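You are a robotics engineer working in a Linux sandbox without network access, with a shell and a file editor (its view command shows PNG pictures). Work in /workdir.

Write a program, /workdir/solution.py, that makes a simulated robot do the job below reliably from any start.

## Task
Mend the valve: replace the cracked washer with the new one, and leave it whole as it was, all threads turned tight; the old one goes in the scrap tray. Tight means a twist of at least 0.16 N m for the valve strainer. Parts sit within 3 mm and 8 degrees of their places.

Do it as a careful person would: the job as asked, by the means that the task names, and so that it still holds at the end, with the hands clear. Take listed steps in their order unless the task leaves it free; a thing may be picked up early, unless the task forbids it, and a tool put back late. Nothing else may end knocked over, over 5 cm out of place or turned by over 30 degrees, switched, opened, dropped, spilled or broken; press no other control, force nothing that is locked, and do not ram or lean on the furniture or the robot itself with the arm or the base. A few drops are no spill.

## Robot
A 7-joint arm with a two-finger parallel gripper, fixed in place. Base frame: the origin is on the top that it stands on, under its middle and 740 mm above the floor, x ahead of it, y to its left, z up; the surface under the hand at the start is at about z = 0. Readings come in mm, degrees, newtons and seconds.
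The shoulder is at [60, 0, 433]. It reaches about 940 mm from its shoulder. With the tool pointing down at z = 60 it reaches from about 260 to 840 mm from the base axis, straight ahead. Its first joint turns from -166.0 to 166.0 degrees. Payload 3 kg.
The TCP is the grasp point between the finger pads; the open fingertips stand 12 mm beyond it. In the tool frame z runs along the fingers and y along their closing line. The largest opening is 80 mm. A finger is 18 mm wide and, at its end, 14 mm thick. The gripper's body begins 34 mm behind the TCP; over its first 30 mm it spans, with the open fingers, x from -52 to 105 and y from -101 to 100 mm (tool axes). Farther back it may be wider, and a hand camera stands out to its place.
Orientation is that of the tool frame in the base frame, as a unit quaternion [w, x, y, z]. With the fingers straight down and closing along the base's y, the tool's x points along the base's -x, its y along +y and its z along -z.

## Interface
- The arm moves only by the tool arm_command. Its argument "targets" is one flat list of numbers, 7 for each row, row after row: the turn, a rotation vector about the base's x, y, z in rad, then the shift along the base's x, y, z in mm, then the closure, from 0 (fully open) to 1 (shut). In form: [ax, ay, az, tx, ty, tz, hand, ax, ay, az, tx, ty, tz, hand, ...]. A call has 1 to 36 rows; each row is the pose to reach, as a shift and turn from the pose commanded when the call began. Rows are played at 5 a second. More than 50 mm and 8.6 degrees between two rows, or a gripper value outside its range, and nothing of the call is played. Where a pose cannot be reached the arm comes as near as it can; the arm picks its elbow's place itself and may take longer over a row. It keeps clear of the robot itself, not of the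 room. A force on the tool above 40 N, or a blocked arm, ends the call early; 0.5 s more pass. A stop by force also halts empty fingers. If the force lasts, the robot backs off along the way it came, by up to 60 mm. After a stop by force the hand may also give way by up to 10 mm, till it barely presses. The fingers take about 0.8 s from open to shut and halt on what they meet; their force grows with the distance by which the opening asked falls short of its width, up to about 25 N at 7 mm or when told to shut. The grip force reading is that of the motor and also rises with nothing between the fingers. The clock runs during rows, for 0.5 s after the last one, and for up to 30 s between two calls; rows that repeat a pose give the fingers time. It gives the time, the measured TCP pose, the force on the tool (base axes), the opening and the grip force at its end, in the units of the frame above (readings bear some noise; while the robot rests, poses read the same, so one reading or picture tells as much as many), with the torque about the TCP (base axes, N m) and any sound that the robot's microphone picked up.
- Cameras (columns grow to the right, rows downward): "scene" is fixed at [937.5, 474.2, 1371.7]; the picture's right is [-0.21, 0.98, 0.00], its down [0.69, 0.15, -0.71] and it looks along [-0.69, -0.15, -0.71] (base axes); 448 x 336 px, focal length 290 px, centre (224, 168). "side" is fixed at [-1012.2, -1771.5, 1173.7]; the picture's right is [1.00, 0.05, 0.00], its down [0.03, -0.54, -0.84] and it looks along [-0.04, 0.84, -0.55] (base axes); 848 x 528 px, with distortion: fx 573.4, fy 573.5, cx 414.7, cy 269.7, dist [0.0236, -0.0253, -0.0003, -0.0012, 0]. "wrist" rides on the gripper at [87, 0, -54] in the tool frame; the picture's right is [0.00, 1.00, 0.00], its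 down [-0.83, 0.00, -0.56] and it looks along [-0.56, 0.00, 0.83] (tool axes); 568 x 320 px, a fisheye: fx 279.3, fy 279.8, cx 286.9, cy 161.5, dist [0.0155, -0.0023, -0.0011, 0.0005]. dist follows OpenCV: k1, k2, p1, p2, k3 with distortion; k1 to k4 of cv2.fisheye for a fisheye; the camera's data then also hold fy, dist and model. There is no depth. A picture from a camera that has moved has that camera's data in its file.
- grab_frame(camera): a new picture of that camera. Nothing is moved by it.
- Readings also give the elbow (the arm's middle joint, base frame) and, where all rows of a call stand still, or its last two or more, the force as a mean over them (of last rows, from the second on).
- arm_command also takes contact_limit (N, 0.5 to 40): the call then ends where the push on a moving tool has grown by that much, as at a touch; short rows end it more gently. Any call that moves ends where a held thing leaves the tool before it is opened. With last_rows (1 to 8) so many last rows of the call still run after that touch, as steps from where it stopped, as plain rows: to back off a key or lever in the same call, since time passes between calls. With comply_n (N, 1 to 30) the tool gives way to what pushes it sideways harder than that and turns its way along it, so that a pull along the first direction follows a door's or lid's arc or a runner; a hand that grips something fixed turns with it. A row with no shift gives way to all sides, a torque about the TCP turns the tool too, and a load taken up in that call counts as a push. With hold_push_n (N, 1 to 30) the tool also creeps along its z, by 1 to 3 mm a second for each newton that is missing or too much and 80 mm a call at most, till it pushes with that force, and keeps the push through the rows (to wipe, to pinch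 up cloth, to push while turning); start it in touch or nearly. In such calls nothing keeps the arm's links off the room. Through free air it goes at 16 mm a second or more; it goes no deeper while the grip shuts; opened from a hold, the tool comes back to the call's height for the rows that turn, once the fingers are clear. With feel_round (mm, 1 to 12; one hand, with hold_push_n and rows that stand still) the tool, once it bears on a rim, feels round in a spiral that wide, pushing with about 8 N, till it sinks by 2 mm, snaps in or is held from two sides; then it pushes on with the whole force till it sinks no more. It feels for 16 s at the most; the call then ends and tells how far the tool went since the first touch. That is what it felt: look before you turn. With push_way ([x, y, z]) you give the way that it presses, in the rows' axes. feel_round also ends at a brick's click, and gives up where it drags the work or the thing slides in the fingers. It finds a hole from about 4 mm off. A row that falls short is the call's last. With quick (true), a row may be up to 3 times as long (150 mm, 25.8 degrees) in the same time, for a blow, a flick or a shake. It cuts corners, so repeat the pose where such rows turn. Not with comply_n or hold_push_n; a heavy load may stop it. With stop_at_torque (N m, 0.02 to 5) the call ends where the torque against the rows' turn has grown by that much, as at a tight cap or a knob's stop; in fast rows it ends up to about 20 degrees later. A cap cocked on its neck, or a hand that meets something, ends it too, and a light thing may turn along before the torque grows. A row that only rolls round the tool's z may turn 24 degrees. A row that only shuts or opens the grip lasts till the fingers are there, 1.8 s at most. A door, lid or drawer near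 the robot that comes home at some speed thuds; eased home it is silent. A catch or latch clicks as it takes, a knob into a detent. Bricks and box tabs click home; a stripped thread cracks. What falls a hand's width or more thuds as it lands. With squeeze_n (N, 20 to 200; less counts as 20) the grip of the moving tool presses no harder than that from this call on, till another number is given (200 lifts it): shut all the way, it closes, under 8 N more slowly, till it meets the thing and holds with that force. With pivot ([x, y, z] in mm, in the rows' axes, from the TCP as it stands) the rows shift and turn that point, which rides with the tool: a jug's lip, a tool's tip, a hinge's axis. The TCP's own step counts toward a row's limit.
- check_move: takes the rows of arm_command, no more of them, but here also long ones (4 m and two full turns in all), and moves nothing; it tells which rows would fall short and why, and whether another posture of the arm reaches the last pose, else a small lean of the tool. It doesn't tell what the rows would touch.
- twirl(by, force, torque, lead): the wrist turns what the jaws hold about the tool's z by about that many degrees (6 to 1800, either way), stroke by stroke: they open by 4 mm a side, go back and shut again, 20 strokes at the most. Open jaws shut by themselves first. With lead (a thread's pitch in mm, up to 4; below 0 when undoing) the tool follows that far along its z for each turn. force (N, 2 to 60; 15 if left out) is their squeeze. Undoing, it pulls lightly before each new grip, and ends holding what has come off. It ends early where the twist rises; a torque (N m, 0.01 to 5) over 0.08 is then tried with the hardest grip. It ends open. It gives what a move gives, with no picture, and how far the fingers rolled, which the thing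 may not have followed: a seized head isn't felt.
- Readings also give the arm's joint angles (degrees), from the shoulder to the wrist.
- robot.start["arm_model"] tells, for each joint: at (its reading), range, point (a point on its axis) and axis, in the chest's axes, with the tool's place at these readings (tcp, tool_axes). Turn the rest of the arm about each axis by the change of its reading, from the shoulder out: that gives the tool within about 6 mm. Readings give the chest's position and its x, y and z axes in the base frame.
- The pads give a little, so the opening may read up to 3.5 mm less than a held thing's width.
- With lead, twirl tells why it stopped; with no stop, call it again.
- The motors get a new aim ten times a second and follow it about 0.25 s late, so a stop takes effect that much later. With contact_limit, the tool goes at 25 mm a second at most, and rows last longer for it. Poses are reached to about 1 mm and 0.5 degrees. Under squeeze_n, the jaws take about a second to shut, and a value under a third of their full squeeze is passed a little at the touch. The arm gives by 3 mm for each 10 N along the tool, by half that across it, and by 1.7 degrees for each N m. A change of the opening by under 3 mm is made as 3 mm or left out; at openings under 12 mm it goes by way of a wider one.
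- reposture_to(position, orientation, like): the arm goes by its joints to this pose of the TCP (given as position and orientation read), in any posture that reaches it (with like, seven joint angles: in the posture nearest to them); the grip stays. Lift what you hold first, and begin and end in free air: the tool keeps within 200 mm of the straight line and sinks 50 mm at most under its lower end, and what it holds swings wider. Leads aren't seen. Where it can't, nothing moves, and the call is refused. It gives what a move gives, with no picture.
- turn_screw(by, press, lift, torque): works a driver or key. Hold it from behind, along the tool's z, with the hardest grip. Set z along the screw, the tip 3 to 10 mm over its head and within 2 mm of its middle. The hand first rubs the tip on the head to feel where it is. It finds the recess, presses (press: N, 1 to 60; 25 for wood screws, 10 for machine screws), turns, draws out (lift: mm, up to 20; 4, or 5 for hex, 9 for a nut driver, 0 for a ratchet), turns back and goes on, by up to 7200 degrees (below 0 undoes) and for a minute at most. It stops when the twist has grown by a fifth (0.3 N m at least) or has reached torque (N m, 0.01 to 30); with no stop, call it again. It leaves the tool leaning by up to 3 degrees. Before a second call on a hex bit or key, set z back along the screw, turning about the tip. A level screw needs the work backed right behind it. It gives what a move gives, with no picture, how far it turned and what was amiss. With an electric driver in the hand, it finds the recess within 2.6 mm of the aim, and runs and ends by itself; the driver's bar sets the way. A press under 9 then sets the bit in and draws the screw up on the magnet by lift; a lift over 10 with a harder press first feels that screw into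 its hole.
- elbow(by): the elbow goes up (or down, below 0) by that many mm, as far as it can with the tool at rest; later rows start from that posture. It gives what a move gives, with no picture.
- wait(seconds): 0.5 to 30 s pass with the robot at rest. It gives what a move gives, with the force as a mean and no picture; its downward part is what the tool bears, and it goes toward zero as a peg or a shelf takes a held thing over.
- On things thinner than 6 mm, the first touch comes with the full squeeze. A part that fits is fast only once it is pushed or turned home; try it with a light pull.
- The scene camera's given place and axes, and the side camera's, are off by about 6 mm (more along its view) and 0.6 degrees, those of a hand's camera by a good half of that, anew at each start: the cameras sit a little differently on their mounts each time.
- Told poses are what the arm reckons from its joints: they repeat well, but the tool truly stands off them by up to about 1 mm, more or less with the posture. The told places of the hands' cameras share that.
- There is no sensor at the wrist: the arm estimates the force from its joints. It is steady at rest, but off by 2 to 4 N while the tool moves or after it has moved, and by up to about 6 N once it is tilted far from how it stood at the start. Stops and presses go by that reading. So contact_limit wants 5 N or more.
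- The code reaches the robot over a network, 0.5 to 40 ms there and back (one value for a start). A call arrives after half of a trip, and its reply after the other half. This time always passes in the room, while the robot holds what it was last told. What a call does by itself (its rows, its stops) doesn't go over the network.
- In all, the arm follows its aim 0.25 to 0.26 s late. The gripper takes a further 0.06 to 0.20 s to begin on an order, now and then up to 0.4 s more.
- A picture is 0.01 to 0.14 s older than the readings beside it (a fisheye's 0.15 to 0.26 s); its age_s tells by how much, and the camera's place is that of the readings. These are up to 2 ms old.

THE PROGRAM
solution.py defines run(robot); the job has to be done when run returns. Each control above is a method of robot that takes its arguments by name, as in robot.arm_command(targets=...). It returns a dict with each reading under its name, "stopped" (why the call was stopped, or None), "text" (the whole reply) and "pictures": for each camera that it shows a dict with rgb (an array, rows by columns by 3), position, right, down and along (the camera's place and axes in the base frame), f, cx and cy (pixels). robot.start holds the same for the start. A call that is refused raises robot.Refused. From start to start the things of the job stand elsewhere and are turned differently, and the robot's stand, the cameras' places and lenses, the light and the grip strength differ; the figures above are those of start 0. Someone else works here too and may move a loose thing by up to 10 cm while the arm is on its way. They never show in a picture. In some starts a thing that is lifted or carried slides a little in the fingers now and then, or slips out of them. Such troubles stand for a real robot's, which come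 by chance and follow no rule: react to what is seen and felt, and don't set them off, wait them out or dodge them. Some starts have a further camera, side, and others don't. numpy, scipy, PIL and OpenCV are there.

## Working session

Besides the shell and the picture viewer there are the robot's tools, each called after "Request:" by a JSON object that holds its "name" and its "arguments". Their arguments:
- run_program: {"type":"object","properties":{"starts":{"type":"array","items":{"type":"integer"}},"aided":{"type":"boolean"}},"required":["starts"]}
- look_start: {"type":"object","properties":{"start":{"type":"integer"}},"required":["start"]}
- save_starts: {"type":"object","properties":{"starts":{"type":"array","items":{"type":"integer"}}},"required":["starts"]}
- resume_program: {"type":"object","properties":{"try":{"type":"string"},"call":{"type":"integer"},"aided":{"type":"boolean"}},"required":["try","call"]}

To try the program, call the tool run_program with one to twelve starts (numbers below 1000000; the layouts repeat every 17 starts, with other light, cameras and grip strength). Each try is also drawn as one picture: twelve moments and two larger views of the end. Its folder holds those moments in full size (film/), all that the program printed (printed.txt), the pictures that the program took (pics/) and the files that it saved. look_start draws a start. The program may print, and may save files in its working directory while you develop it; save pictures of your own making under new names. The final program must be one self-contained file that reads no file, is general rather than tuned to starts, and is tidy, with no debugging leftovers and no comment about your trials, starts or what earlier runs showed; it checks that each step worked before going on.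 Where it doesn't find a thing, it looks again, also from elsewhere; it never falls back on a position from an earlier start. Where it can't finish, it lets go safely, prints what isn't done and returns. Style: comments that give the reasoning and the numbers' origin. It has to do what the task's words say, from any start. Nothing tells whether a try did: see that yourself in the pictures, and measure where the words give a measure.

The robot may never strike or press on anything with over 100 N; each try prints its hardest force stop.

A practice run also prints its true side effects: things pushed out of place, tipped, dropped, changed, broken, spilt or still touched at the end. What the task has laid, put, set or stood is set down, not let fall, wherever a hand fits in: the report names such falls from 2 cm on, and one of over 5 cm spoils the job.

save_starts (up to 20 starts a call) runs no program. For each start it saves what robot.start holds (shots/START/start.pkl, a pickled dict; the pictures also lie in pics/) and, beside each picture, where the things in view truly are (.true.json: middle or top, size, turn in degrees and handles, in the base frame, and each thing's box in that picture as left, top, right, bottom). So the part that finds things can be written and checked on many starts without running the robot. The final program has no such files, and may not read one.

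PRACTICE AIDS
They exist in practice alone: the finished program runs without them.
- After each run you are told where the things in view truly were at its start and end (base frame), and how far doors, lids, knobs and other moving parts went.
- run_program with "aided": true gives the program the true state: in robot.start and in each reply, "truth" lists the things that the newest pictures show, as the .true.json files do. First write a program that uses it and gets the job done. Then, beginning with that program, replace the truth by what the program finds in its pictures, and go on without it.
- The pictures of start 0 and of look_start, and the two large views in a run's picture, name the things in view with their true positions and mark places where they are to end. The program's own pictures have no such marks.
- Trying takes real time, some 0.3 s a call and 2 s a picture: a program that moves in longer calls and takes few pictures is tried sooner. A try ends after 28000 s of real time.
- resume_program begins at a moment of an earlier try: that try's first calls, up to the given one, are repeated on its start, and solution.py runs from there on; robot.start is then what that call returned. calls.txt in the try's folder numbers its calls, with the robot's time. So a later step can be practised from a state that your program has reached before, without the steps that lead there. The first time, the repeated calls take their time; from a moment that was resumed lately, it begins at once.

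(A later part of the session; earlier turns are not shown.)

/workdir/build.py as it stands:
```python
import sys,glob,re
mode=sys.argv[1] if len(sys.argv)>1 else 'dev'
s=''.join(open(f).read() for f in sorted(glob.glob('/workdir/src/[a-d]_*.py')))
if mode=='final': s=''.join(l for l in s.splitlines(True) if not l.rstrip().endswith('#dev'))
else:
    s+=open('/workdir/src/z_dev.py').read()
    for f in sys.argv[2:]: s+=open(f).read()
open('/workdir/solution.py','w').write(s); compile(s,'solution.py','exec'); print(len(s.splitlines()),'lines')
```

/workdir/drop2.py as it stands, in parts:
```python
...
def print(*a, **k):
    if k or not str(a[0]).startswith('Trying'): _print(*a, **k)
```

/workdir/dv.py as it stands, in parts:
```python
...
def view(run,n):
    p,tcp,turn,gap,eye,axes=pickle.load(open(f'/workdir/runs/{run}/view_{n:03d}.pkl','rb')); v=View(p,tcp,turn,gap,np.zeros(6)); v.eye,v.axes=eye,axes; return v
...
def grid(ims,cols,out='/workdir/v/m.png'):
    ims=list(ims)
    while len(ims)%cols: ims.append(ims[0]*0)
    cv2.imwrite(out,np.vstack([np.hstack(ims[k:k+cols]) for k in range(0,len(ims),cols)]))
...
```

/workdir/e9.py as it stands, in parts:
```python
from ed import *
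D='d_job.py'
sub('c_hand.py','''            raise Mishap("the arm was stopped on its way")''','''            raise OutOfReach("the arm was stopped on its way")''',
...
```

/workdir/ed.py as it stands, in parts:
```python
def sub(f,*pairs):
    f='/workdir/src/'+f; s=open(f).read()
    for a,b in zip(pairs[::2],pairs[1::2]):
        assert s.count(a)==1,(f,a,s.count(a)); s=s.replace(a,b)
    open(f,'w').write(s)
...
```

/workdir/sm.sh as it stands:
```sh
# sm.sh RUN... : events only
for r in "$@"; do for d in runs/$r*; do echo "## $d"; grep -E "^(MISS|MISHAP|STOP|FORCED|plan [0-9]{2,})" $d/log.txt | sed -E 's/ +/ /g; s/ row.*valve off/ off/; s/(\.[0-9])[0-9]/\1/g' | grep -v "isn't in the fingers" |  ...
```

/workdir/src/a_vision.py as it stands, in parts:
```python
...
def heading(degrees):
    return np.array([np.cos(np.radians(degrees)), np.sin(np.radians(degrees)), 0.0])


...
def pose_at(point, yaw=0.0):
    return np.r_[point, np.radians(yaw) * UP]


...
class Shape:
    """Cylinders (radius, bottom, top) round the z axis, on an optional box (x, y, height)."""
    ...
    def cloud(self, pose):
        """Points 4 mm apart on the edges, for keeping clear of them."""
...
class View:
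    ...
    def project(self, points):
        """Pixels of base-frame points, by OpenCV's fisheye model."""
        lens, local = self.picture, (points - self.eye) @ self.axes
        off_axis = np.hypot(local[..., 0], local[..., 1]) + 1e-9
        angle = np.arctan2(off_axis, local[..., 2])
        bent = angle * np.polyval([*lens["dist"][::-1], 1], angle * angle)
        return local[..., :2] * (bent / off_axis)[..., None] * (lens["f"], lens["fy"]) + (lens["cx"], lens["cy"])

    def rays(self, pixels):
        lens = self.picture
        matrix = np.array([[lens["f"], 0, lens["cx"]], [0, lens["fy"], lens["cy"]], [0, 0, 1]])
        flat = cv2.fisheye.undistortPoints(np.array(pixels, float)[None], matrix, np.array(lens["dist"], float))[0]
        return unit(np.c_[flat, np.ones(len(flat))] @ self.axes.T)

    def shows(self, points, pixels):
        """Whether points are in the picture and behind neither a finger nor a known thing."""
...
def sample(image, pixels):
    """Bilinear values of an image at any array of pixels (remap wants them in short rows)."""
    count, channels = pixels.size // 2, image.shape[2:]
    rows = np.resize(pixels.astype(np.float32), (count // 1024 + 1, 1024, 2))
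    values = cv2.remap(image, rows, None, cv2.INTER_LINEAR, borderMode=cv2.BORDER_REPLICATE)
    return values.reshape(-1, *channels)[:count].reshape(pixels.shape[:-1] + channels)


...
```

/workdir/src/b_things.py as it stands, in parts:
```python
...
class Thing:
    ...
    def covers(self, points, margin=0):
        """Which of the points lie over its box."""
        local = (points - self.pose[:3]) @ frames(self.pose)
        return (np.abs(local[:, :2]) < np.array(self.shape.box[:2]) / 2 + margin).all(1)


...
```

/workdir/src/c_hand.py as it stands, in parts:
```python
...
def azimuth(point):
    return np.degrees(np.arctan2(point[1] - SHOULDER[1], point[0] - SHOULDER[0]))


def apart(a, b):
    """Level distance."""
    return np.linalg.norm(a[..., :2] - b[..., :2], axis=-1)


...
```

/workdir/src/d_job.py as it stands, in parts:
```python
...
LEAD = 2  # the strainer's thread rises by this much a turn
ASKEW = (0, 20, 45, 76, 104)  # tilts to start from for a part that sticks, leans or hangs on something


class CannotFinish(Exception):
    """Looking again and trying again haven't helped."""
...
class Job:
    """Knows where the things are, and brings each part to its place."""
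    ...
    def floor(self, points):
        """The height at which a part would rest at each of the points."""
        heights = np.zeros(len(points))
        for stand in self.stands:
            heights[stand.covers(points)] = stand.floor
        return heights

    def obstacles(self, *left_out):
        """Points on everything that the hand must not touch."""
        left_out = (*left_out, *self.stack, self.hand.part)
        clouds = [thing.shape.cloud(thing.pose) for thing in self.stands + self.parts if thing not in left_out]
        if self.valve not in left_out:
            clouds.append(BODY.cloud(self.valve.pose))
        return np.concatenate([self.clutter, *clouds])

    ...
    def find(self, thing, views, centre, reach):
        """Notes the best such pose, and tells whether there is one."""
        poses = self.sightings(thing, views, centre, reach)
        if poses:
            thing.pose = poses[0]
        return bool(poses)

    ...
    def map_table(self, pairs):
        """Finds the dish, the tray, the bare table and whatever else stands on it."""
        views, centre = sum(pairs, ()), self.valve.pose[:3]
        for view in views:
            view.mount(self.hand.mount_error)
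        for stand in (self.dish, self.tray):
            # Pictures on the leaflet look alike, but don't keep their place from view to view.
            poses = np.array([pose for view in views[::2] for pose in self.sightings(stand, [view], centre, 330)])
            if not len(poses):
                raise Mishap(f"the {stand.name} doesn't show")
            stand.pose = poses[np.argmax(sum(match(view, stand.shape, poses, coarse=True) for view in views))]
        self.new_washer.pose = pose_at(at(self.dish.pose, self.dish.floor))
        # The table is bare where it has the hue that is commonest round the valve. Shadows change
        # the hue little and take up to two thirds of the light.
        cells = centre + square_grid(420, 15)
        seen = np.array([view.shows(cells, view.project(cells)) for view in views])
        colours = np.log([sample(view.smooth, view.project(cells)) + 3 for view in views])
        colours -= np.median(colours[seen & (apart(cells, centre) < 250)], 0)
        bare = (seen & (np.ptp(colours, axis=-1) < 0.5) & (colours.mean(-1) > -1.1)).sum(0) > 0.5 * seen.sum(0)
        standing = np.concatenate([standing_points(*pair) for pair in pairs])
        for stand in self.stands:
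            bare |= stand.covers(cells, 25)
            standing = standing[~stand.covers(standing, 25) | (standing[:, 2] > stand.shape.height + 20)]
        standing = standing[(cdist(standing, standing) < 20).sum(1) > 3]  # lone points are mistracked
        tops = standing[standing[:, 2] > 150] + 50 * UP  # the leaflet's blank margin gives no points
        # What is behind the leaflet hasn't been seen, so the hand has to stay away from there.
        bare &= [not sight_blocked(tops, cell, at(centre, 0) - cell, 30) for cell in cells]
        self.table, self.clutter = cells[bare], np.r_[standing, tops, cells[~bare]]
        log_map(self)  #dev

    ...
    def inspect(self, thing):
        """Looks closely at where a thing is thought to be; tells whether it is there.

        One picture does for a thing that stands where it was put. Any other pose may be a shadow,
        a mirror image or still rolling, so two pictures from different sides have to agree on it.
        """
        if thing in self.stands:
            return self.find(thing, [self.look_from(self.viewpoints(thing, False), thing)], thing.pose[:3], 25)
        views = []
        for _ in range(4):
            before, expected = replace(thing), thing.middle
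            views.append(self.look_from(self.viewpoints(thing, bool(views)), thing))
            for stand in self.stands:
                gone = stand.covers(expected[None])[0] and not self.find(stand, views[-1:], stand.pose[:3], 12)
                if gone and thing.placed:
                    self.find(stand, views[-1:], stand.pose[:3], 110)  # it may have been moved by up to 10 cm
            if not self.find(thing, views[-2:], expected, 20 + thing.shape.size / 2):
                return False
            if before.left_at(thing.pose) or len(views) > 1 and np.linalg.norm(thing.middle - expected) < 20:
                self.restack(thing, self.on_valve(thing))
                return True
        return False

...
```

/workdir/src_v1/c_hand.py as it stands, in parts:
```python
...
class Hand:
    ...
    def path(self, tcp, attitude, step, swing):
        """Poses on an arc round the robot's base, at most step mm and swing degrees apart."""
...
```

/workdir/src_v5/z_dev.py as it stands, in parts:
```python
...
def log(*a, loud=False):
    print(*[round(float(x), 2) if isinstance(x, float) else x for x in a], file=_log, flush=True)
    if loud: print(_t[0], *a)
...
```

View /workdir/v/m.png

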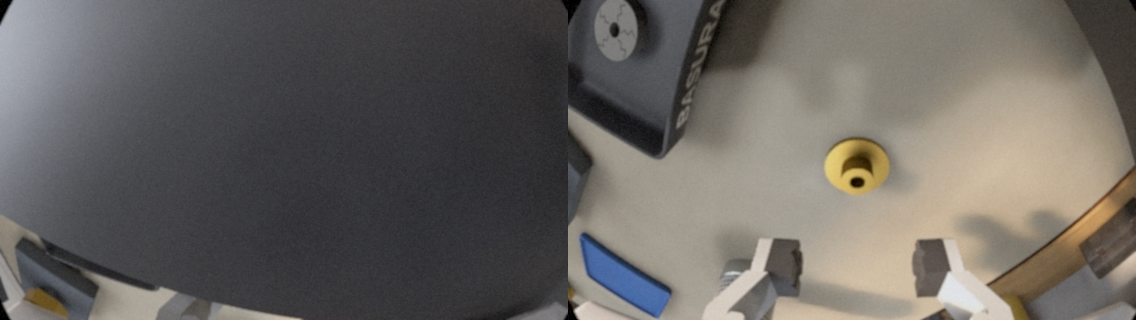

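```bash
cd /workdir && python - <<'E'
from bench import *
r='041_start19'
for z in (80,100):
  for n,px in ((5,(322,235)),(5,(170,283)),(33,(284,303)),(32,(400,72)),(32,(315,0)),(32,(512,190)),(30,(530,60))):
    v=view(r,n); d=v.rays([px])[0]; print((v.eye+d*(z-v.eye[2])/d[2]).round(),end=' ')
  print()
# top views at z=100 round the base
ims=[]
g=np.stack(np.meshgrid(np.linspace(400,-100,200),np.linspace(350,-350,280),indexing='ij'),-1); P=np.dstack([g,np.full(g.shape[:2],100.)])
for d in sorted(glob.glob('runs/036*'))[:8]:
    v=view(os.path.basename(d),5); px=v.project(P); im=sample(v.rgb,px)*v.shows(P,px)[...,None]
    v2=view(os.path.basename(d),1); px2=v2.project(P); im=np.where(im>0,im,sample(v2.rgb,px2)*v2.shows(P,px2)[...,None])
    im=np.ascontiguousarray(im[...,::-1].astype(np.uint8)); cv2.circle(im,(140,136),104,(0,255,0)); ims.append(im)
grid(ims,4)
E
```

```text
[147. 220.  80.] [-245.  233.   80.] [ 53. 245.  80.] [ -9. 222.  80.] [ 68. 224.  80.] [-189.  210.   80.] [ 27. 222.  80.] 
[152. 237. 100.] [-220.  250.  100.] [ 66. 213. 100.] [ -1. 226. 100.] [ 68. 227. 100.] [-163.  215.  100.] [ 47. 234. 100.] 
```

View /workdir/v/m.png

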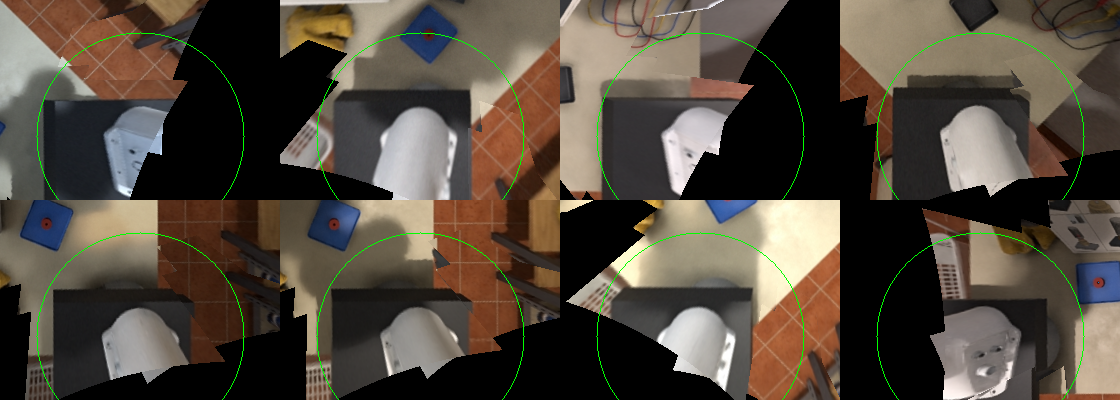

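```bash
cd /workdir && cat > e10.py <<'E'
from ed import *
D='d_job.py'
sub(D,'''ASKEW = (''','''# The edge of the plate that the arm stands on, as the wrist camera shows it. It overhangs the table.
ROBOT_PLATE = Shape(box=(400, 362, 95)).cloud(pose_at([-50, 46, 0]))
ASKEW = (''',
'''            standing = standing[~stand.covers(standing, 25) | (standing[:, 2] > stand.shape.height + 20)]
''','''            standing = standing[~stand.covers(standing, np.where(standing[:, 2:] > stand.shape.height + 20, 0, 25))]
''',
'np.r_[standing, tops, cells[~bare]]','np.r_[standing, tops, cells[~bare], ROBOT_PLATE]',
'''            if not self.find(thing, views[-2:], expected, 20 + thing.shape.size / 2):
''','''            if not self.find(thing, views[-2:], expected, 20 + thing.shape.size / 2):
                self.failures.append((self.hand.aim, self.hand.attitude))  # it may be hidden from this side
''')
sub(D,'''# The edge of the plate that the arm stands on, as the wrist camera shows it. It overhangs the table.
ROBOT_PLATE = Shape(box=(400, 362, 95)).cloud(pose_at([-50, 46, 0]))
''','','''leans or hangs on something
''','''leans or hangs on something
# The edge of the plate that the arm stands on, as the wrist camera shows it. It overhangs the table.
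ROBOT_PLATE = Shape(box=(400, 362, 95)).cloud(pose_at([-50, 46, 0]))
''',
'''            standing = standing[~stand.covers(standing, np.where(standing[:, 2:] > stand.shape.height + 20, 0, 25))]
''','''            own = stand.covers(standing, 25) & (standing[:, 2] < stand.shape.height + 20)
            standing = standing[~own & ~stand.covers(standing)]  # points high over it come from glints
''')
E
python e10.py; cat > mv.py <<'E'

# stress test: each parked part is left up to 100 mm off its spot, and the job isn't told
_rng = np.random.default_rng(); _tr0 = Job.transfer; _fs = Job.free_spot; _told = {}
def _spot(s, part):
    spot = _fs(s, part)
    if part in _told or part not in (s.strainer, s.spring, s.poppet): return spot
    for _ in range(50):
        new = spot + _rng.uniform(50, 100) * heading(azimuth(spot) + _rng.normal(180, 80))
        if apart(s.obstacles(), new).min() > part.shape.size / 2 + 15 and not s.floor(new[None])[0]:
            _told[part] = spot; log('FORCED MOVE', part.name, spot, new); return new
    return spot
Job.free_spot = _spot
def _transfer0(s, part, deliver, arrived):
    if deliver == s.fit and part in _told: part.pose = pose_at(_told[part])
    return _tr0(s, part, deliver, arrived)
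Job.transfer = _transfer0
E
python build.py dev mv.py
```

```text
1534 lines
```

Request:
{"name": "run_program", "arguments": {"starts": [19,134,135,137,143]}}

```text
start 19: the program ran to its end; ended at 663 s after 354 calls; force stops 0; side effects: none; picture: runs/042_start19/film.png
truly, at the start (base frame, mm): foot valve middle [242.0, 484.0, 63.0], turned -106.0 degrees; new washer middle [142.0, 646.0, 9.0], turned 178.0 degrees; valve strainer middle [242.0, 484.0, 95.0], turned -106.0 degrees; scrap tray inside top [168.0, 320.0, 4.0], turned -83.0 degrees; foot valve leaflet middle [436.0, 503.0, 133.0], turned -87.0 degrees; scrap tray middle [168.0, 320.0, 13.0], turned -83.0 degrees; yellow banana plug middle [500.0, 209.0, 45.0], turned -90.0 degrees; blue banana plug middle [500.0, 168.0, 45.0], turned -90.0 degrees; valve parts dish middle [142.0, 646.0, 5.0], turned -92.0 degrees; red banana plug middle [500.0, 127.0, 45.0], turned -90.0 degrees; yellow test lead middle [397.0, 106.0, 13.0]; red test lead middle [391.0, 86.0, 18.0]; black banana plug middle [500.0, 86.0, 45.0], turned -90.0 degrees
truly, at the end (base frame, mm): foot valve middle [242.0, 483.0, 63.0], turned -108.0 degrees; new washer middle [242.0, 482.0, 80.0], turned 163.0 degrees; valve strainer middle [242.0, 483.0, 95.0], turned -56.0 degrees; cracked washer middle [166.0, 321.0, 9.0], turned 54.0 degrees; scrap tray inside top [168.0, 320.0, 4.0], turned -83.0 degrees; foot valve leaflet middle [436.0, 503.0, 133.0], turned -87.0 degrees; scrap tray middle [168.0, 320.0, 13.0], turned -83.0 degrees; valve parts dish middle [142.0, 646.0, 5.0], turned -92.0 degrees
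The valve is mended.

start 134: the program ran to its end; ended at 616 s after 351 calls; force stops 0; side effects: none; picture: runs/042_start134/film.png
truly, at the start (base frame, mm): foot valve middle [423.0, 252.0, 63.0], turned 19.0 degrees; new washer middle [252.0, 213.0, 9.0], turned -94.0 degrees; valve strainer middle [423.0, 252.0, 95.0], turned 19.0 degrees; scrap tray inside top [598.0, 210.0, 4.0], turned 4.0 degrees; foot valve leaflet middle [373.0, 485.0, 133.0], turned -9.0 degrees; yellow fish t-shirt middle [22.0, 426.0, 32.0], its own corners (two of the hem, then the upper outer ends) [[31.0, 408.0, 21.0], [37.0, 429.0, 1.0], [-38.0, 445.0, 1.0], [127.0, 450.0, 8.0]], the middle of its top edge [26.0, 488.0, 1.0], 19% lying open; valve parts dish middle [252.0, 213.0, 5.0], turned -4.0 degrees
truly, at the end (base frame, mm): foot valve middle [422.0, 252.0, 63.0], turned 18.0 degrees; new washer middle [422.0, 252.0, 80.0], turned 172.0 degrees; valve strainer middle [422.0, 252.0, 95.0], turned 80.0 degrees; cracked washer middle [598.0, 211.0, 9.0], turned 6.0 degrees; scrap tray inside top [598.0, 210.0, 4.0], turned 4.0 degrees; foot valve leaflet middle [373.0, 485.0, 133.0], turned -9.0 degrees; scrap tray middle [598.0, 210.0, 13.0], turned 4.0 degrees; valve parts dish middle [252.0, 213.0, 5.0], turned -4.0 degrees
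The valve is mended.

start 135: the program ran to its end; ended at 561 s after 339 calls; force stops 0; side effects: none; picture: runs/042_start135/film.png
truly, at the start (base frame, mm): foot valve middle [478.0, 289.0, 63.0], turned 12.0 degrees; new washer middle [299.0, 258.0, 9.0], turned -57.0 degrees; valve strainer middle [478.0, 289.0, 95.0], turned 12.0 degrees; scrap tray inside top [632.0, 242.0, 4.0], turned 19.0 degrees; foot valve leaflet middle [417.0, 470.0, 133.0], turned -2.0 degrees; yellow fish t-shirt middle [72.0, 426.0, 32.0], its own corners (two of the hem, then the upper outer ends) [[81.0, 408.0, 21.0], [87.0, 429.0, 1.0], [12.0, 445.0, 1.0], [177.0, 450.0, 8.0]], the middle of its top edge [76.0, 488.0, 1.0], 19% lying open; valve parts dish middle [299.0, 258.0, 5.0], turned 33.0 degrees
truly, at the end (base frame, mm): foot valve middle [478.0, 290.0, 63.0], turned 10.0 degrees; new washer middle [478.0, 290.0, 80.0], turned -73.0 degrees; valve strainer middle [478.0, 290.0, 95.0], turned 61.0 degrees; cracked washer middle [633.0, 242.0, 9.0], turned 1.0 degrees; scrap tray inside top [632.0, 242.0, 4.0], turned 19.0 degrees; foot valve leaflet middle [417.0, 470.0, 133.0], turned -2.0 degrees; scrap tray middle [632.0, 242.0, 13.0], turned 19.0 degrees; valve parts dish middle [299.0, 258.0, 5.0], turned 33.0 degrees; yellow banana plug middle [741.0, 550.0, 45.0], turned 0.0 degrees
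The valve is mended.

start 137: the program ran to its end; ended at 632 s after 346 calls; force stops 0; side effects: none; picture: runs/042_start137/film.png
truly, at the start (base frame, mm): foot valve middle [435.0, -85.0, 63.0], turned -17.0 degrees; new washer middle [266.0, -7.0, 9.0], turned -131.0 degrees; valve strainer middle [435.0, -85.0, 95.0], turned -17.0 degrees; scrap tray inside top [508.0, -242.0, 4.0], turned -32.0 degrees; foot valve leaflet middle [596.0, 101.0, 133.0], turned -30.0 degrees; scrap tray middle [508.0, -242.0, 13.0], turned -32.0 degrees; valve parts dish middle [266.0, -7.0, 5.0], turned -41.0 degrees; yellow banana plug middle [842.0, -65.0, 45.0], turned -45.0 degrees
truly, at the end (base frame, mm): foot valve middle [435.0, -85.0, 63.0], turned -19.0 degrees; new washer middle [435.0, -86.0, 80.0], turned -113.0 degrees; valve strainer middle [435.0, -85.0, 95.0], turned 36.0 degrees; cracked washer middle [509.0, -243.0, 9.0], turned -33.0 degrees; scrap tray inside top [508.0, -242.0, 4.0], turned -32.0 degrees; foot valve leaflet middle [596.0, 101.0, 133.0], turned -30.0 degrees; scrap tray middle [508.0, -242.0, 13.0], turned -32.0 degrees; valve parts dish middle [266.0, -7.0, 5.0], turned -41.0 degrees
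The valve is mended.

start 143: the program ran to its end; ended at 624 s after 357 calls; force stops 0; side effects: none; picture: runs/042_start143/film.png
truly, at the start (base frame, mm): foot valve middle [167.0, -444.0, 63.0], turned -78.0 degrees; new washer middle [190.0, -241.0, 9.0], turned -176.0 degrees; valve strainer middle [167.0, -444.0, 95.0], turned -78.0 degrees; scrap tray inside top [190.0, -600.0, 4.0], turned -78.0 degrees; foot valve leaflet middle [385.0, -368.0, 133.0], turned -89.0 degrees; scrap tray middle [190.0, -600.0, 13.0], turned -78.0 degrees; valve parts dish middle [190.0, -241.0, 5.0], turned -86.0 degrees; yellow banana plug middle [499.0, -692.0, 45.0], turned -90.0 degrees; blue banana plug middle [499.0, -733.0, 45.0], turned -90.0 degrees; red banana plug middle [499.0, -774.0, 45.0], turned -90.0 degrees; yellow test lead middle [397.0, -794.0, 13.0]
truly, at the end (base frame, mm): foot valve middle [167.0, -444.0, 63.0], turned -80.0 degrees; new washer middle [166.0, -443.0, 80.0], turned 157.0 degrees; valve strainer middle [167.0, -444.0, 95.0], turned -29.0 degrees; cracked washer middle [190.0, -601.0, 9.0], turned -74.0 degrees; scrap tray inside top [190.0, -600.0, 4.0], turned -78.0 degrees; foot valve leaflet middle [385.0, -368.0, 133.0], turned -89.0 degrees; scrap tray middle [190.0, -600.0, 13.0], turned -78.0 degrees; valve parts dish middle [190.0, -241.0, 5.0], turned -86.0 degrees
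The valve is mended.
```

```bash
cd /workdir; cp -r src src_v6; sh sm.sh 042 | grep -v "FORCED\|##" | head -20; python build.py dev
```

```text
1518 lines
```

Request:
{"name": "run_program", "arguments": {"starts": [144,145,146,147,148,149,150,151,152,153,154,155]}}

```text
start 144: the program ran to its end; ended at 680 s after 372 calls; force stops 0; side effects: none; picture: runs/043_start144/film.png
truly, at the start (base frame, mm): foot valve middle [437.0, 216.0, 63.0], turned -124.0 degrees; new washer middle [561.0, 360.0, 9.0], turned 127.0 degrees; valve strainer middle [437.0, 216.0, 95.0], turned -124.0 degrees; scrap tray inside top [351.0, 95.0, 4.0], turned -133.0 degrees; valve parts dish middle [561.0, 360.0, 5.0], turned -143.0 degrees; scrap tray middle [351.0, 95.0, 13.0], turned -133.0 degrees; foot valve leaflet middle [648.0, 31.0, 133.0], turned -128.0 degrees
truly, at the end (base frame, mm): foot valve middle [436.0, 216.0, 63.0], turned -126.0 degrees; new washer middle [436.0, 215.0, 80.0], turned 120.0 degrees; valve strainer middle [436.0, 216.0, 95.0], turned -76.0 degrees; cracked washer middle [350.0, 94.0, 9.0], turned -136.0 degrees; scrap tray inside top [351.0, 95.0, 4.0], turned -133.0 degrees; scrap tray middle [351.0, 95.0, 13.0], turned -133.0 degrees; valve parts dish middle [561.0, 360.0, 5.0], turned -143.0 degrees; foot valve leaflet middle [651.0, 29.0, 133.0], turned -128.0 degrees
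truly, parts that move: pink sewing box left lid wing turns from 90 (shut) to 0 (open) degrees: 0 at the start, 0 to 0 on the way, 0 at the end; pink sewing box lid turns from 90 (shut) to 0 (open) degrees: 0 at the start, 0 to 0 on the way, 0 at the end; pink sewing box right lid wing turns from 90 (shut) to 0 (open) degrees: 0 at the start, 0 to 0 on the way, 0 at the end; pink sewing box lid flap turns from 90 (shut) to 0 (open) degrees: 0 at the start, 0 to 0 on the way, 0 at the end
Trying again: the spring isn't in the fingers.
The valve is mended.

start 145: the program ran to its end; ended at 516 s after 307 calls; force stops 0; side effects: none; picture: runs/043_start145/film.png
truly, at the start (base frame, mm): foot valve middle [415.0, 161.0, 63.0], turned -3.0 degrees; new washer middle [253.0, 204.0, 9.0], turned -79.0 degrees; valve strainer middle [415.0, 161.0, 95.0], turned -3.0 degrees; scrap tray inside top [584.0, 207.0, 4.0], turned -5.0 degrees; foot valve leaflet middle [347.0, 406.0, 133.0], turned 0.0 degrees; valve parts dish middle [253.0, 204.0, 5.0], turned 11.0 degrees; scrap tray middle [584.0, 207.0, 13.0], turned -5.0 degrees
truly, at the end (base frame, mm): foot valve middle [415.0, 161.0, 63.0], turned -4.0 degrees; new washer middle [415.0, 160.0, 80.0], turned 166.0 degrees; valve strainer middle [415.0, 161.0, 95.0], turned -51.0 degrees; cracked washer middle [584.0, 207.0, 9.0], turned -6.0 degrees; scrap tray inside top [584.0, 207.0, 4.0], turned -5.0 degrees; foot valve leaflet middle [347.0, 406.0, 133.0], turned 0.0 degrees; valve parts dish middle [253.0, 204.0, 5.0], turned 11.0 degrees; scrap tray middle [584.0, 207.0, 13.0], turned -5.0 degrees
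The valve is mended.

start 146: the program ran to its end; ended at 568 s after 321 calls; force stops 0; side effects: none; picture: runs/043_start146/film.png
truly, at the start (base frame, mm): foot valve middle [239.0, 495.0, 63.0], turned -81.0 degrees; new washer middle [180.0, 660.0, 9.0], turned -180.0 degrees; valve strainer middle [239.0, 495.0, 95.0], turned -81.0 degrees; scrap tray inside top [212.0, 322.0, 4.0], turned -93.0 degrees; yellow banana plug middle [500.0, 209.0, 45.0], turned -90.0 degrees; blue banana plug middle [500.0, 168.0, 45.0], turned -90.0 degrees; red banana plug middle [500.0, 127.0, 45.0], turned -90.0 degrees; black banana plug middle [500.0, 86.0, 45.0], turned -90.0 degrees; homework circuit board middle [560.0, 65.0, 62.0], turned -90.0 degrees; red banana plug middle [500.0, 44.0, 45.0], turned -90.0 degrees; yellow banana plug middle [500.0, 4.0, 45.0], turned -90.0 degrees; yellow test lead middle [397.0, 106.0, 13.0]; red test lead middle [391.0, 86.0, 18.0]; foot valve leaflet middle [420.0, 477.0, 133.0], turned -90.0 degrees; blue test lead middle [397.0, 65.0, 14.0]; blue banana plug middle [500.0, -38.0, 45.0], turned -90.0 degrees
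truly, at the end (base frame, mm): foot valve middle [239.0, 495.0, 63.0], turned -83.0 degrees; new washer middle [239.0, 495.0, 80.0], turned 171.0 degrees; valve strainer middle [239.0, 495.0, 95.0], turned -37.0 degrees; cracked washer middle [215.0, 316.0, 9.0], turned -47.0 degrees; scrap tray inside top [212.0, 322.0, 4.0], turned -93.0 degrees; foot valve leaflet middle [420.0, 477.0, 133.0], turned -90.0 degrees; scrap tray middle [212.0, 322.0, 13.0], turned -93.0 degrees; valve parts dish middle [179.0, 660.0, 5.0], turned -90.0 degrees
The valve is mended.

start 147: the program ran to its end; ended at 529 s after 324 calls; force stops 0; side effects: none; picture: runs/043_start147/film.png
truly, at the start (base frame, mm): foot valve middle [188.0, 439.0, 63.0], turned -73.0 degrees; new washer middle [209.0, 608.0, 9.0], turned 172.0 degrees; valve strainer middle [188.0, 439.0, 95.0], turned -73.0 degrees; scrap tray inside top [237.0, 271.0, 4.0], turned -102.0 degrees; foot valve leaflet middle [432.0, 487.0, 133.0], turned -95.0 degrees; yellow banana plug middle [550.0, 158.0, 45.0], turned -90.0 degrees; blue banana plug middle [550.0, 117.0, 45.0], turned -90.0 degrees; red banana plug middle [550.0, 76.0, 45.0], turned -90.0 degrees; black banana plug middle [550.0, 35.0, 45.0], turned -90.0 degrees; yellow test lead middle [447.0, 56.0, 13.0]; scrap tray middle [237.0, 271.0, 13.0], turned -102.0 degrees; red test lead middle [441.0, 35.0, 18.0]; red banana plug middle [550.0, -6.0, 45.0], turned -90.0 degrees; homework circuit board middle [610.0, 15.0, 62.0], turned -90.0 degrees; blue test lead middle [447.0, 15.0, 14.0]
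truly, at the end (base frame, mm): foot valve middle [187.0, 439.0, 63.0], turned -74.0 degrees; new washer middle [187.0, 438.0, 80.0], turned 168.0 degrees; valve strainer middle [187.0, 439.0, 95.0], turned -23.0 degrees; cracked washer middle [238.0, 271.0, 9.0], turned 0.0 degrees; scrap tray inside top [237.0, 271.0, 4.0], turned -102.0 degrees; foot valve leaflet middle [432.0, 487.0, 133.0], turned -95.0 degrees; scrap tray middle [237.0, 271.0, 13.0], turned -102.0 degrees; valve parts dish middle [209.0, 608.0, 5.0], turned -98.0 degrees
truly, parts that move: pink sewing box left lid wing turns from 90 (shut) to 0 (open) degrees: 0 at the start, 0 to 0 on the way, 0 at the end; pink sewing box lid turns from 90 (shut) to 0 (open) degrees: 0 at the start, 0 to 0 on the way, 0 at the end; pink sewing box right lid wing turns from 90 (shut) to 0 (open) degrees: 0 at the start, 0 to 0 on the way, 0 at the end; pink sewing box lid flap turns from 90 (shut) to 0 (open) degrees: 0 at the start, 0 to 0 on the way, 0 at the end
The valve is mended.

start 148: the program ran to its end; ended at 526 s after 314 calls; force stops 0; side effects: none; picture: runs/043_start148/film.png
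truly, at the start (base frame, mm): foot valve middle [207.0, 479.0, 63.0], turned -68.0 degrees; new washer middle [174.0, 659.0, 9.0], turned -178.0 degrees; valve strainer middle [207.0, 479.0, 95.0], turned -68.0 degrees; scrap tray inside top [221.0, 282.0, 4.0], turned -93.0 degrees; scrap tray middle [221.0, 282.0, 13.0], turned -93.0 degrees; foot valve leaflet middle [415.0, 546.0, 133.0], turned -93.0 degrees; yellow banana plug middle [500.0, 208.0, 45.0], turned -90.0 degrees; blue banana plug middle [500.0, 167.0, 45.0], turned -90.0 degrees; valve parts dish middle [174.0, 659.0, 5.0], turned -88.0 degrees; yellow test lead middle [397.0, 106.0, 13.0]; red test lead middle [391.0, 85.0, 18.0]; red banana plug middle [500.0, 126.0, 45.0], turned -90.0 degrees; blue test lead middle [397.0, 65.0, 14.0]
truly, at the end (base frame, mm): foot valve middle [207.0, 479.0, 63.0], turned -70.0 degrees; new washer middle [207.0, 478.0, 80.0], turned 176.0 degrees; valve strainer middle [207.0, 479.0, 95.0], turned -18.0 degrees; cracked washer middle [221.0, 281.0, 9.0], turned 9.0 degrees; scrap tray inside top [221.0, 282.0, 4.0], turned -93.0 degrees; foot valve leaflet middle [415.0, 546.0, 133.0], turned -93.0 degrees; valve parts dish middle [174.0, 659.0, 5.0], turned -88.0 degrees; scrap tray middle [221.0, 282.0, 13.0], turned -93.0 degrees
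The valve is mended.

start 149: the program ran to its end; ended at 500 s after 296 calls; force stops 0; side effects: none; picture: runs/043_start149/film.png
truly, at the start (base frame, mm): foot valve middle [466.0, 276.0, 63.0], turned -20.0 degrees; new washer middle [291.0, 179.0, 9.0], turned -103.0 degrees; valve strainer middle [466.0, 276.0, 95.0], turned -20.0 degrees; scrap tray inside top [627.0, 275.0, 4.0], turned -23.0 degrees; valve parts dish middle [291.0, 179.0, 5.0], turned -13.0 degrees; scrap tray middle [627.0, 275.0, 13.0], turned -23.0 degrees; foot valve leaflet middle [458.0, 479.0, 133.0], turned -5.0 degrees
truly, at the end (base frame, mm): foot valve middle [465.0, 276.0, 63.0], turned -24.0 degrees; new washer middle [464.0, 276.0, 80.0], turned -112.0 degrees; valve strainer middle [465.0, 276.0, 95.0], turned -80.0 degrees; cracked washer middle [627.0, 277.0, 9.0], turned -17.0 degrees; scrap tray inside top [627.0, 275.0, 4.0], turned -23.0 degrees; foot valve leaflet middle [458.0, 479.0, 133.0], turned -5.0 degrees; scrap tray middle [627.0, 275.0, 13.0], turned -23.0 degrees; valve parts dish middle [291.0, 179.0, 5.0], turned -13.0 degrees
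truly, parts that move: pink sewing box left front ear turns from 90 (shut) to 0 (open) degrees: -0 at the start, -0 to -0 on the way, -0 at the end; pink sewing box left side turns from 90 (shut) to 0 (open) degrees: 0 at the start, 0 to 0 on the way, 0 at the end
The valve is mended.

start 150: the program ran to its end; ended at 489 s after 298 calls; force stops 0; side effects: none; picture: runs/043_start150/film.png
truly, at the start (base frame, mm): foot valve middle [453.0, 168.0, 63.0], turned -36.0 degrees; new washer middle [290.0, 230.0, 9.0], turned -90.0 degrees; valve strainer middle [453.0, 168.0, 95.0], turned -36.0 degrees; scrap tray inside top [618.0, 218.0, 4.0], turned 18.0 degrees; foot valve leaflet middle [474.0, 448.0, 133.0], turned 0.0 degrees; valve parts dish middle [290.0, 230.0, 5.0], turned 0.0 degrees
truly, at the end (base frame, mm): foot valve middle [453.0, 168.0, 63.0], turned -38.0 degrees; new washer middle [453.0, 168.0, 80.0], turned -114.0 degrees; valve strainer middle [453.0, 168.0, 95.0], turned 14.0 degrees; cracked washer middle [619.0, 217.0, 9.0], turned -38.0 degrees; scrap tray inside top [618.0, 218.0, 4.0], turned 18.0 degrees; scrap tray middle [618.0, 218.0, 13.0], turned 18.0 degrees; valve parts dish middle [290.0, 230.0, 5.0], turned 0.0 degrees; foot valve leaflet middle [474.0, 448.0, 133.0], turned 0.0 degrees
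The valve is mended.

start 151: the program ran to its end; ended at 499 s after 301 calls; force stops 0; side effects: none; picture: runs/043_start151/film.png
truly, at the start (base frame, mm): foot valve middle [423.0, 253.0, 63.0], turned 19.0 degrees; new washer middle [252.0, 213.0, 9.0], turned -94.0 degrees; valve strainer middle [423.0, 253.0, 95.0], turned 19.0 degrees; scrap tray inside top [598.0, 210.0, 4.0], turned 4.0 degrees; foot valve leaflet middle [373.0, 485.0, 133.0], turned -9.0 degrees; valve parts dish middle [252.0, 213.0, 5.0], turned -4.0 degrees; yellow fish t-shirt middle [22.0, 426.0, 32.0], its own corners (two of the hem, then the upper outer ends) [[31.0, 408.0, 21.0], [37.0, 429.0, 1.0], [-38.0, 445.0, 1.0], [127.0, 450.0, 8.0]], the middle of its top edge [26.0, 488.0, 1.0], 19% lying open
truly, at the end (base frame, mm): foot valve middle [422.0, 252.0, 63.0], turned 17.0 degrees; new washer middle [422.0, 252.0, 80.0], turned 169.0 degrees; valve strainer middle [422.0, 252.0, 95.0], turned 72.0 degrees; cracked washer middle [598.0, 211.0, 9.0], turned 6.0 degrees; scrap tray inside top [598.0, 210.0, 4.0], turned 4.0 degrees; foot valve leaflet middle [373.0, 485.0, 133.0], turned -9.0 degrees; valve parts dish middle [252.0, 213.0, 5.0], turned -4.0 degrees; scrap tray middle [598.0, 210.0, 13.0], turned 4.0 degrees
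The valve is mended.

start 152: the program ran to its end; ended at 561 s after 336 calls; force stops 0; side effects: none; picture: runs/043_start152/film.png
truly, at the start (base frame, mm): foot valve middle [478.0, 289.0, 63.0], turned 12.0 degrees; new washer middle [299.0, 258.0, 9.0], turned -57.0 degrees; valve strainer middle [478.0, 289.0, 95.0], turned 12.0 degrees; scrap tray inside top [632.0, 242.0, 4.0], turned 19.0 degrees
truly, at the end (base frame, mm): foot valve middle [478.0, 289.0, 63.0], turned 11.0 degrees; new washer middle [477.0, 289.0, 80.0], turned -71.0 degrees; valve strainer middle [478.0, 289.0, 95.0], turned 69.0 degrees; cracked washer middle [634.0, 242.0, 9.0], turned 0.0 degrees; scrap tray inside top [632.0, 242.0, 4.0], turned 19.0 degrees; foot valve leaflet middle [417.0, 469.0, 133.0], turned -2.0 degrees; scrap tray middle [632.0, 242.0, 13.0], turned 19.0 degrees; valve parts dish middle [299.0, 258.0, 5.0], turned 33.0 degrees; yellow banana plug middle [742.0, 549.0, 45.0], turned 0.0 degrees
truly, parts that move: pink sewing box inner wall turns from 90 (shut) to 0 (open) degrees: 0 at the start, 0 to 0 on the way, 0 at the end; pink sewing box wall top turns from 90 (shut) to 0 (open) degrees: -0 at the start, -0 to -0 on the way, -0 at the end; pink sewing box front wall turns from 90 (shut) to 0 (open) degrees: -0 at the start, -0 to -0 on the way, -0 at the end; pink sewing box left front ear turns from 90 (shut) to 0 (open) degrees: -0 at the start, -0 to -0 on the way, -0 at the end; pink sewing box left side turns from 90 (shut) to 0 (open) degrees: 0 at the start, 0 to 0 on the way, 0 at the end; pink sewing box left back ear turns from 90 (shut) to 0 (open) degrees: 0 at the start, 0 to 0 on the way,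 0 at the end; pink sewing box back wall turns from 90 (shut) to 0 (open) degrees: -0 at the start, -0 to -0 on the way, -0 at the end
The valve is mended.

start 153: the program ran to its end; ended at 494 s after 298 calls; force stops 0; side effects: none; picture: runs/043_start153/film.png
truly, at the start (base frame, mm): foot valve middle [176.0, 492.0, 63.0], turned 13.0 degrees; new washer middle [49.0, 372.0, 9.0], turned -35.0 degrees; valve strainer middle [176.0, 492.0, 95.0], turned 13.0 degrees; scrap tray inside top [292.0, 625.0, 4.0], turned 18.0 degrees; foot valve leaflet middle [12.0, 622.0, 133.0], turned 43.0 degrees; valve parts dish middle [49.0, 372.0, 5.0], turned 55.0 degrees; scrap tray middle [292.0, 625.0, 13.0], turned 18.0 degrees
truly, at the end (base frame, mm): foot valve middle [176.0, 492.0, 63.0], turned 12.0 degrees; new washer middle [175.0, 492.0, 80.0], turned -51.0 degrees; valve strainer middle [176.0, 492.0, 95.0], turned 62.0 degrees; cracked washer middle [291.0, 626.0, 9.0], turned 6.0 degrees; scrap tray inside top [292.0, 625.0, 4.0], turned 18.0 degrees; foot valve leaflet middle [12.0, 622.0, 133.0], turned 43.0 degrees; scrap tray middle [292.0, 625.0, 13.0], turned 18.0 degrees; valve parts dish middle [49.0, 372.0, 5.0], turned 55.0 degrees
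truly, parts that move: pink sewing box inner wall turns from 90 (shut) to 0 (open) degrees: 0 at the start, 0 to 0 on the way, 0 at the end; pink sewing box wall top turns from 90 (shut) to 0 (open) degrees: -0 at the start, -0 to -0 on the way, -0 at the end; pink sewing box front wall turns from 90 (shut) to 0 (open) degrees: -0 at the start, -0 to -0 on the way, -0 at the end; pink sewing box left front ear turns from 90 (shut) to 0 (open) degrees: -0 at the start, -0 to -0 on the way, -0 at the end; pink sewing box left side turns from 90 (shut) to 0 (open) degrees: 0 at the start, 0 to 0 on the way, 0 at the end; pink sewing box left back ear turns from 90 (shut) to 0 (open) degrees: 0 at the start, 0 to 0 on the way, 0 at the end; pink sewing box back wall turns from 90 (shut) to 0 (open) degrees: -0 at the start, -0 to -0 on the way, -0 at the end
The valve is mended.

start 154: the program ran to its end; ended at 516 s after 310 calls; force stops 0; side effects: none; picture: runs/043_start154/film.png
truly, at the start (base frame, mm): foot valve middle [435.0, -85.0, 63.0], turned -17.0 degrees; new washer middle [266.0, -7.0, 9.0], turned -131.0 degrees; valve strainer middle [435.0, -85.0, 95.0], turned -17.0 degrees; scrap tray inside top [508.0, -242.0, 4.0], turned -32.0 degrees; foot valve leaflet middle [596.0, 101.0, 133.0], turned -30.0 degrees; valve parts dish middle [266.0, -7.0, 5.0], turned -41.0 degrees; yellow fish t-shirt middle [282.0, 321.0, 32.0], its own corners (two of the hem, then the upper outer ends) [[275.0, 302.0, 21.0], [294.0, 313.0, 1.0], [252.0, 377.0, 1.0], [373.0, 264.0, 8.0]], the middle of its top edge [328.0, 362.0, 1.0], 19% lying open
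truly, at the end (base frame, mm): foot valve middle [435.0, -86.0, 63.0], turned -19.0 degrees; new washer middle [435.0, -86.0, 80.0], turned 93.0 degrees; valve strainer middle [435.0, -86.0, 95.0], turned 32.0 degrees; cracked washer middle [508.0, -242.0, 9.0], turned -33.0 degrees; scrap tray inside top [508.0, -242.0, 4.0], turned -32.0 degrees; foot valve leaflet middle [596.0, 101.0, 133.0], turned -30.0 degrees; scrap tray middle [508.0, -242.0, 13.0], turned -32.0 degrees; valve parts dish middle [266.0, -7.0, 5.0], turned -41.0 degrees
The valve is mended.

start 155: the program ran to its end; ended at 505 s after 307 calls; force stops 0; side effects: none; picture: runs/043_start155/film.png
truly, at the start (base frame, mm): foot valve middle [242.0, 483.0, 63.0], turned -106.0 degrees; new washer middle [142.0, 646.0, 9.0], turned 178.0 degrees; valve strainer middle [242.0, 483.0, 95.0], turned -106.0 degrees; scrap tray inside top [168.0, 320.0, 4.0], turned -83.0 degrees; scrap tray middle [168.0, 320.0, 13.0], turned -83.0 degrees; valve parts dish middle [142.0, 646.0, 5.0], turned -92.0 degrees
truly, at the end (base frame, mm): foot valve middle [242.0, 483.0, 63.0], turned -107.0 degrees; new washer middle [242.0, 482.0, 80.0], turned 164.0 degrees; valve strainer middle [242.0, 483.0, 95.0], turned -46.0 degrees; cracked washer middle [167.0, 322.0, 9.0], turned 6.0 degrees; scrap tray inside top [168.0, 320.0, 4.0], turned -83.0 degrees; foot valve leaflet middle [437.0, 503.0, 133.0], turned -87.0 degrees; scrap tray middle [168.0, 320.0, 13.0], turned -83.0 degrees; valve parts dish middle [142.0, 646.0, 5.0], turned -92.0 degrees
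The valve is mended.
```

```bash
cd /workdir && ls && ls runs 2>/dev/null | tail -20; cat after.sh tl.sh; cat build.py
```

```text
after.sh
aided.py
base_explore.py
bench.py
bshow.py
build.py
dev.py
drop.py
drop2.py
dv.py
e1.py
e10.py
e2.py
e3.py
e4.py
e5.py
e6.py
e7.py
e8.py
e9.py
ed.py
errs.pkl
jr.py
lib.py
mont.py
mv.py
pics
pv.py
runs
sd.sh
shots
showlog.sh
sl.sh
slip.sh
sm.sh
solution.py
src
src_v1
src_v2
src_v3
src_v4
src_v5
src_v6
start0
sx.sh
t1.py
t10.py
t11.py
t12.py
t13.py
t14.py
t15.py
t16.py
t17.py
t18.py
t19.py
t2.py
t20.py
t21.py
t22.py
t23.py
t24.py
t25.py
t26.py
t27.py
t28.py
t29.py
t3.py
t30.py
t31.py
t32.py
t33.py
t34.py
t35.py
t4.py
t5.py
t6.py
t7.py
t8.py
t9.py
tl.sh
twist_head.py
v
x1.py
x2.py
x3.py
x4.py
041_start132
041_start133
041_start19
042_start134
042_start135
042_start137
042_start143
042_start19
043_start144
043_start145
043_start146
043_start147
043_start148
043_start149
043_start150
043_start151
043_start152
043_start153
043_start154
043_start155
# after.sh RUN N : plans and fits after the first slip
grep -E "^(FIT|plan|MIS|=====|reposture)" runs/$1/log.txt | grep -m1 -A$2 "${3:-in the fingers}" | sed -E "s/ +/ /g; s/([0-9]{2})\.[0-9]*/\1/g; s/\[('[a-z]+'(, )?)+\] //; s/\[ /[/g; s/ \]/]/g" | cut -c1-90
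# tl.sh RUN STEP : condensed from the first line of a step
sed -n "/^===== $2/,\$p" runs/$1/log.txt | grep -E "^(FIT|plan [0-9]{2,}|MIS|=====|reposture|FORCED|STOP)|passed its limit" | grep -v "valve 0" | sed -E "s/ +/ /g; s/([0-9]{2})\.[0-9]*/\1/g; s/\[('[a-z]+'(, )?)+\] //; s/\[ /[/g; s/ \]/]/g; s/ F \[.*limit at/ LIMIT/; s/ \(the read.*//; s/^(FIT [0-9]+) ([a-z ]+ [0-9.-]+) \[[^]]*\] (tilt [0-9.]+ mid)/\1 \2 \3/; s/strainer/str/g" | cut -c1-75
import sys,glob,re
mode=sys.argv[1] if len(sys.argv)>1 else 'dev'
s=''.join(open(f).read() for f in sorted(glob.glob('/workdir/src/[a-d]_*.py')))
if mode=='final': s=''.join(l for l in s.splitlines(True) if not l.rstrip().endswith('#dev'))
else:
    s+=open('/workdir/src/z_dev.py').read()
    for f in sys.argv[2:]: s+=open(f).read()
open('/workdir/solution.py','w').write(s); compile(s,'solution.py','exec'); print(len(s.splitlines()),'lines')
```

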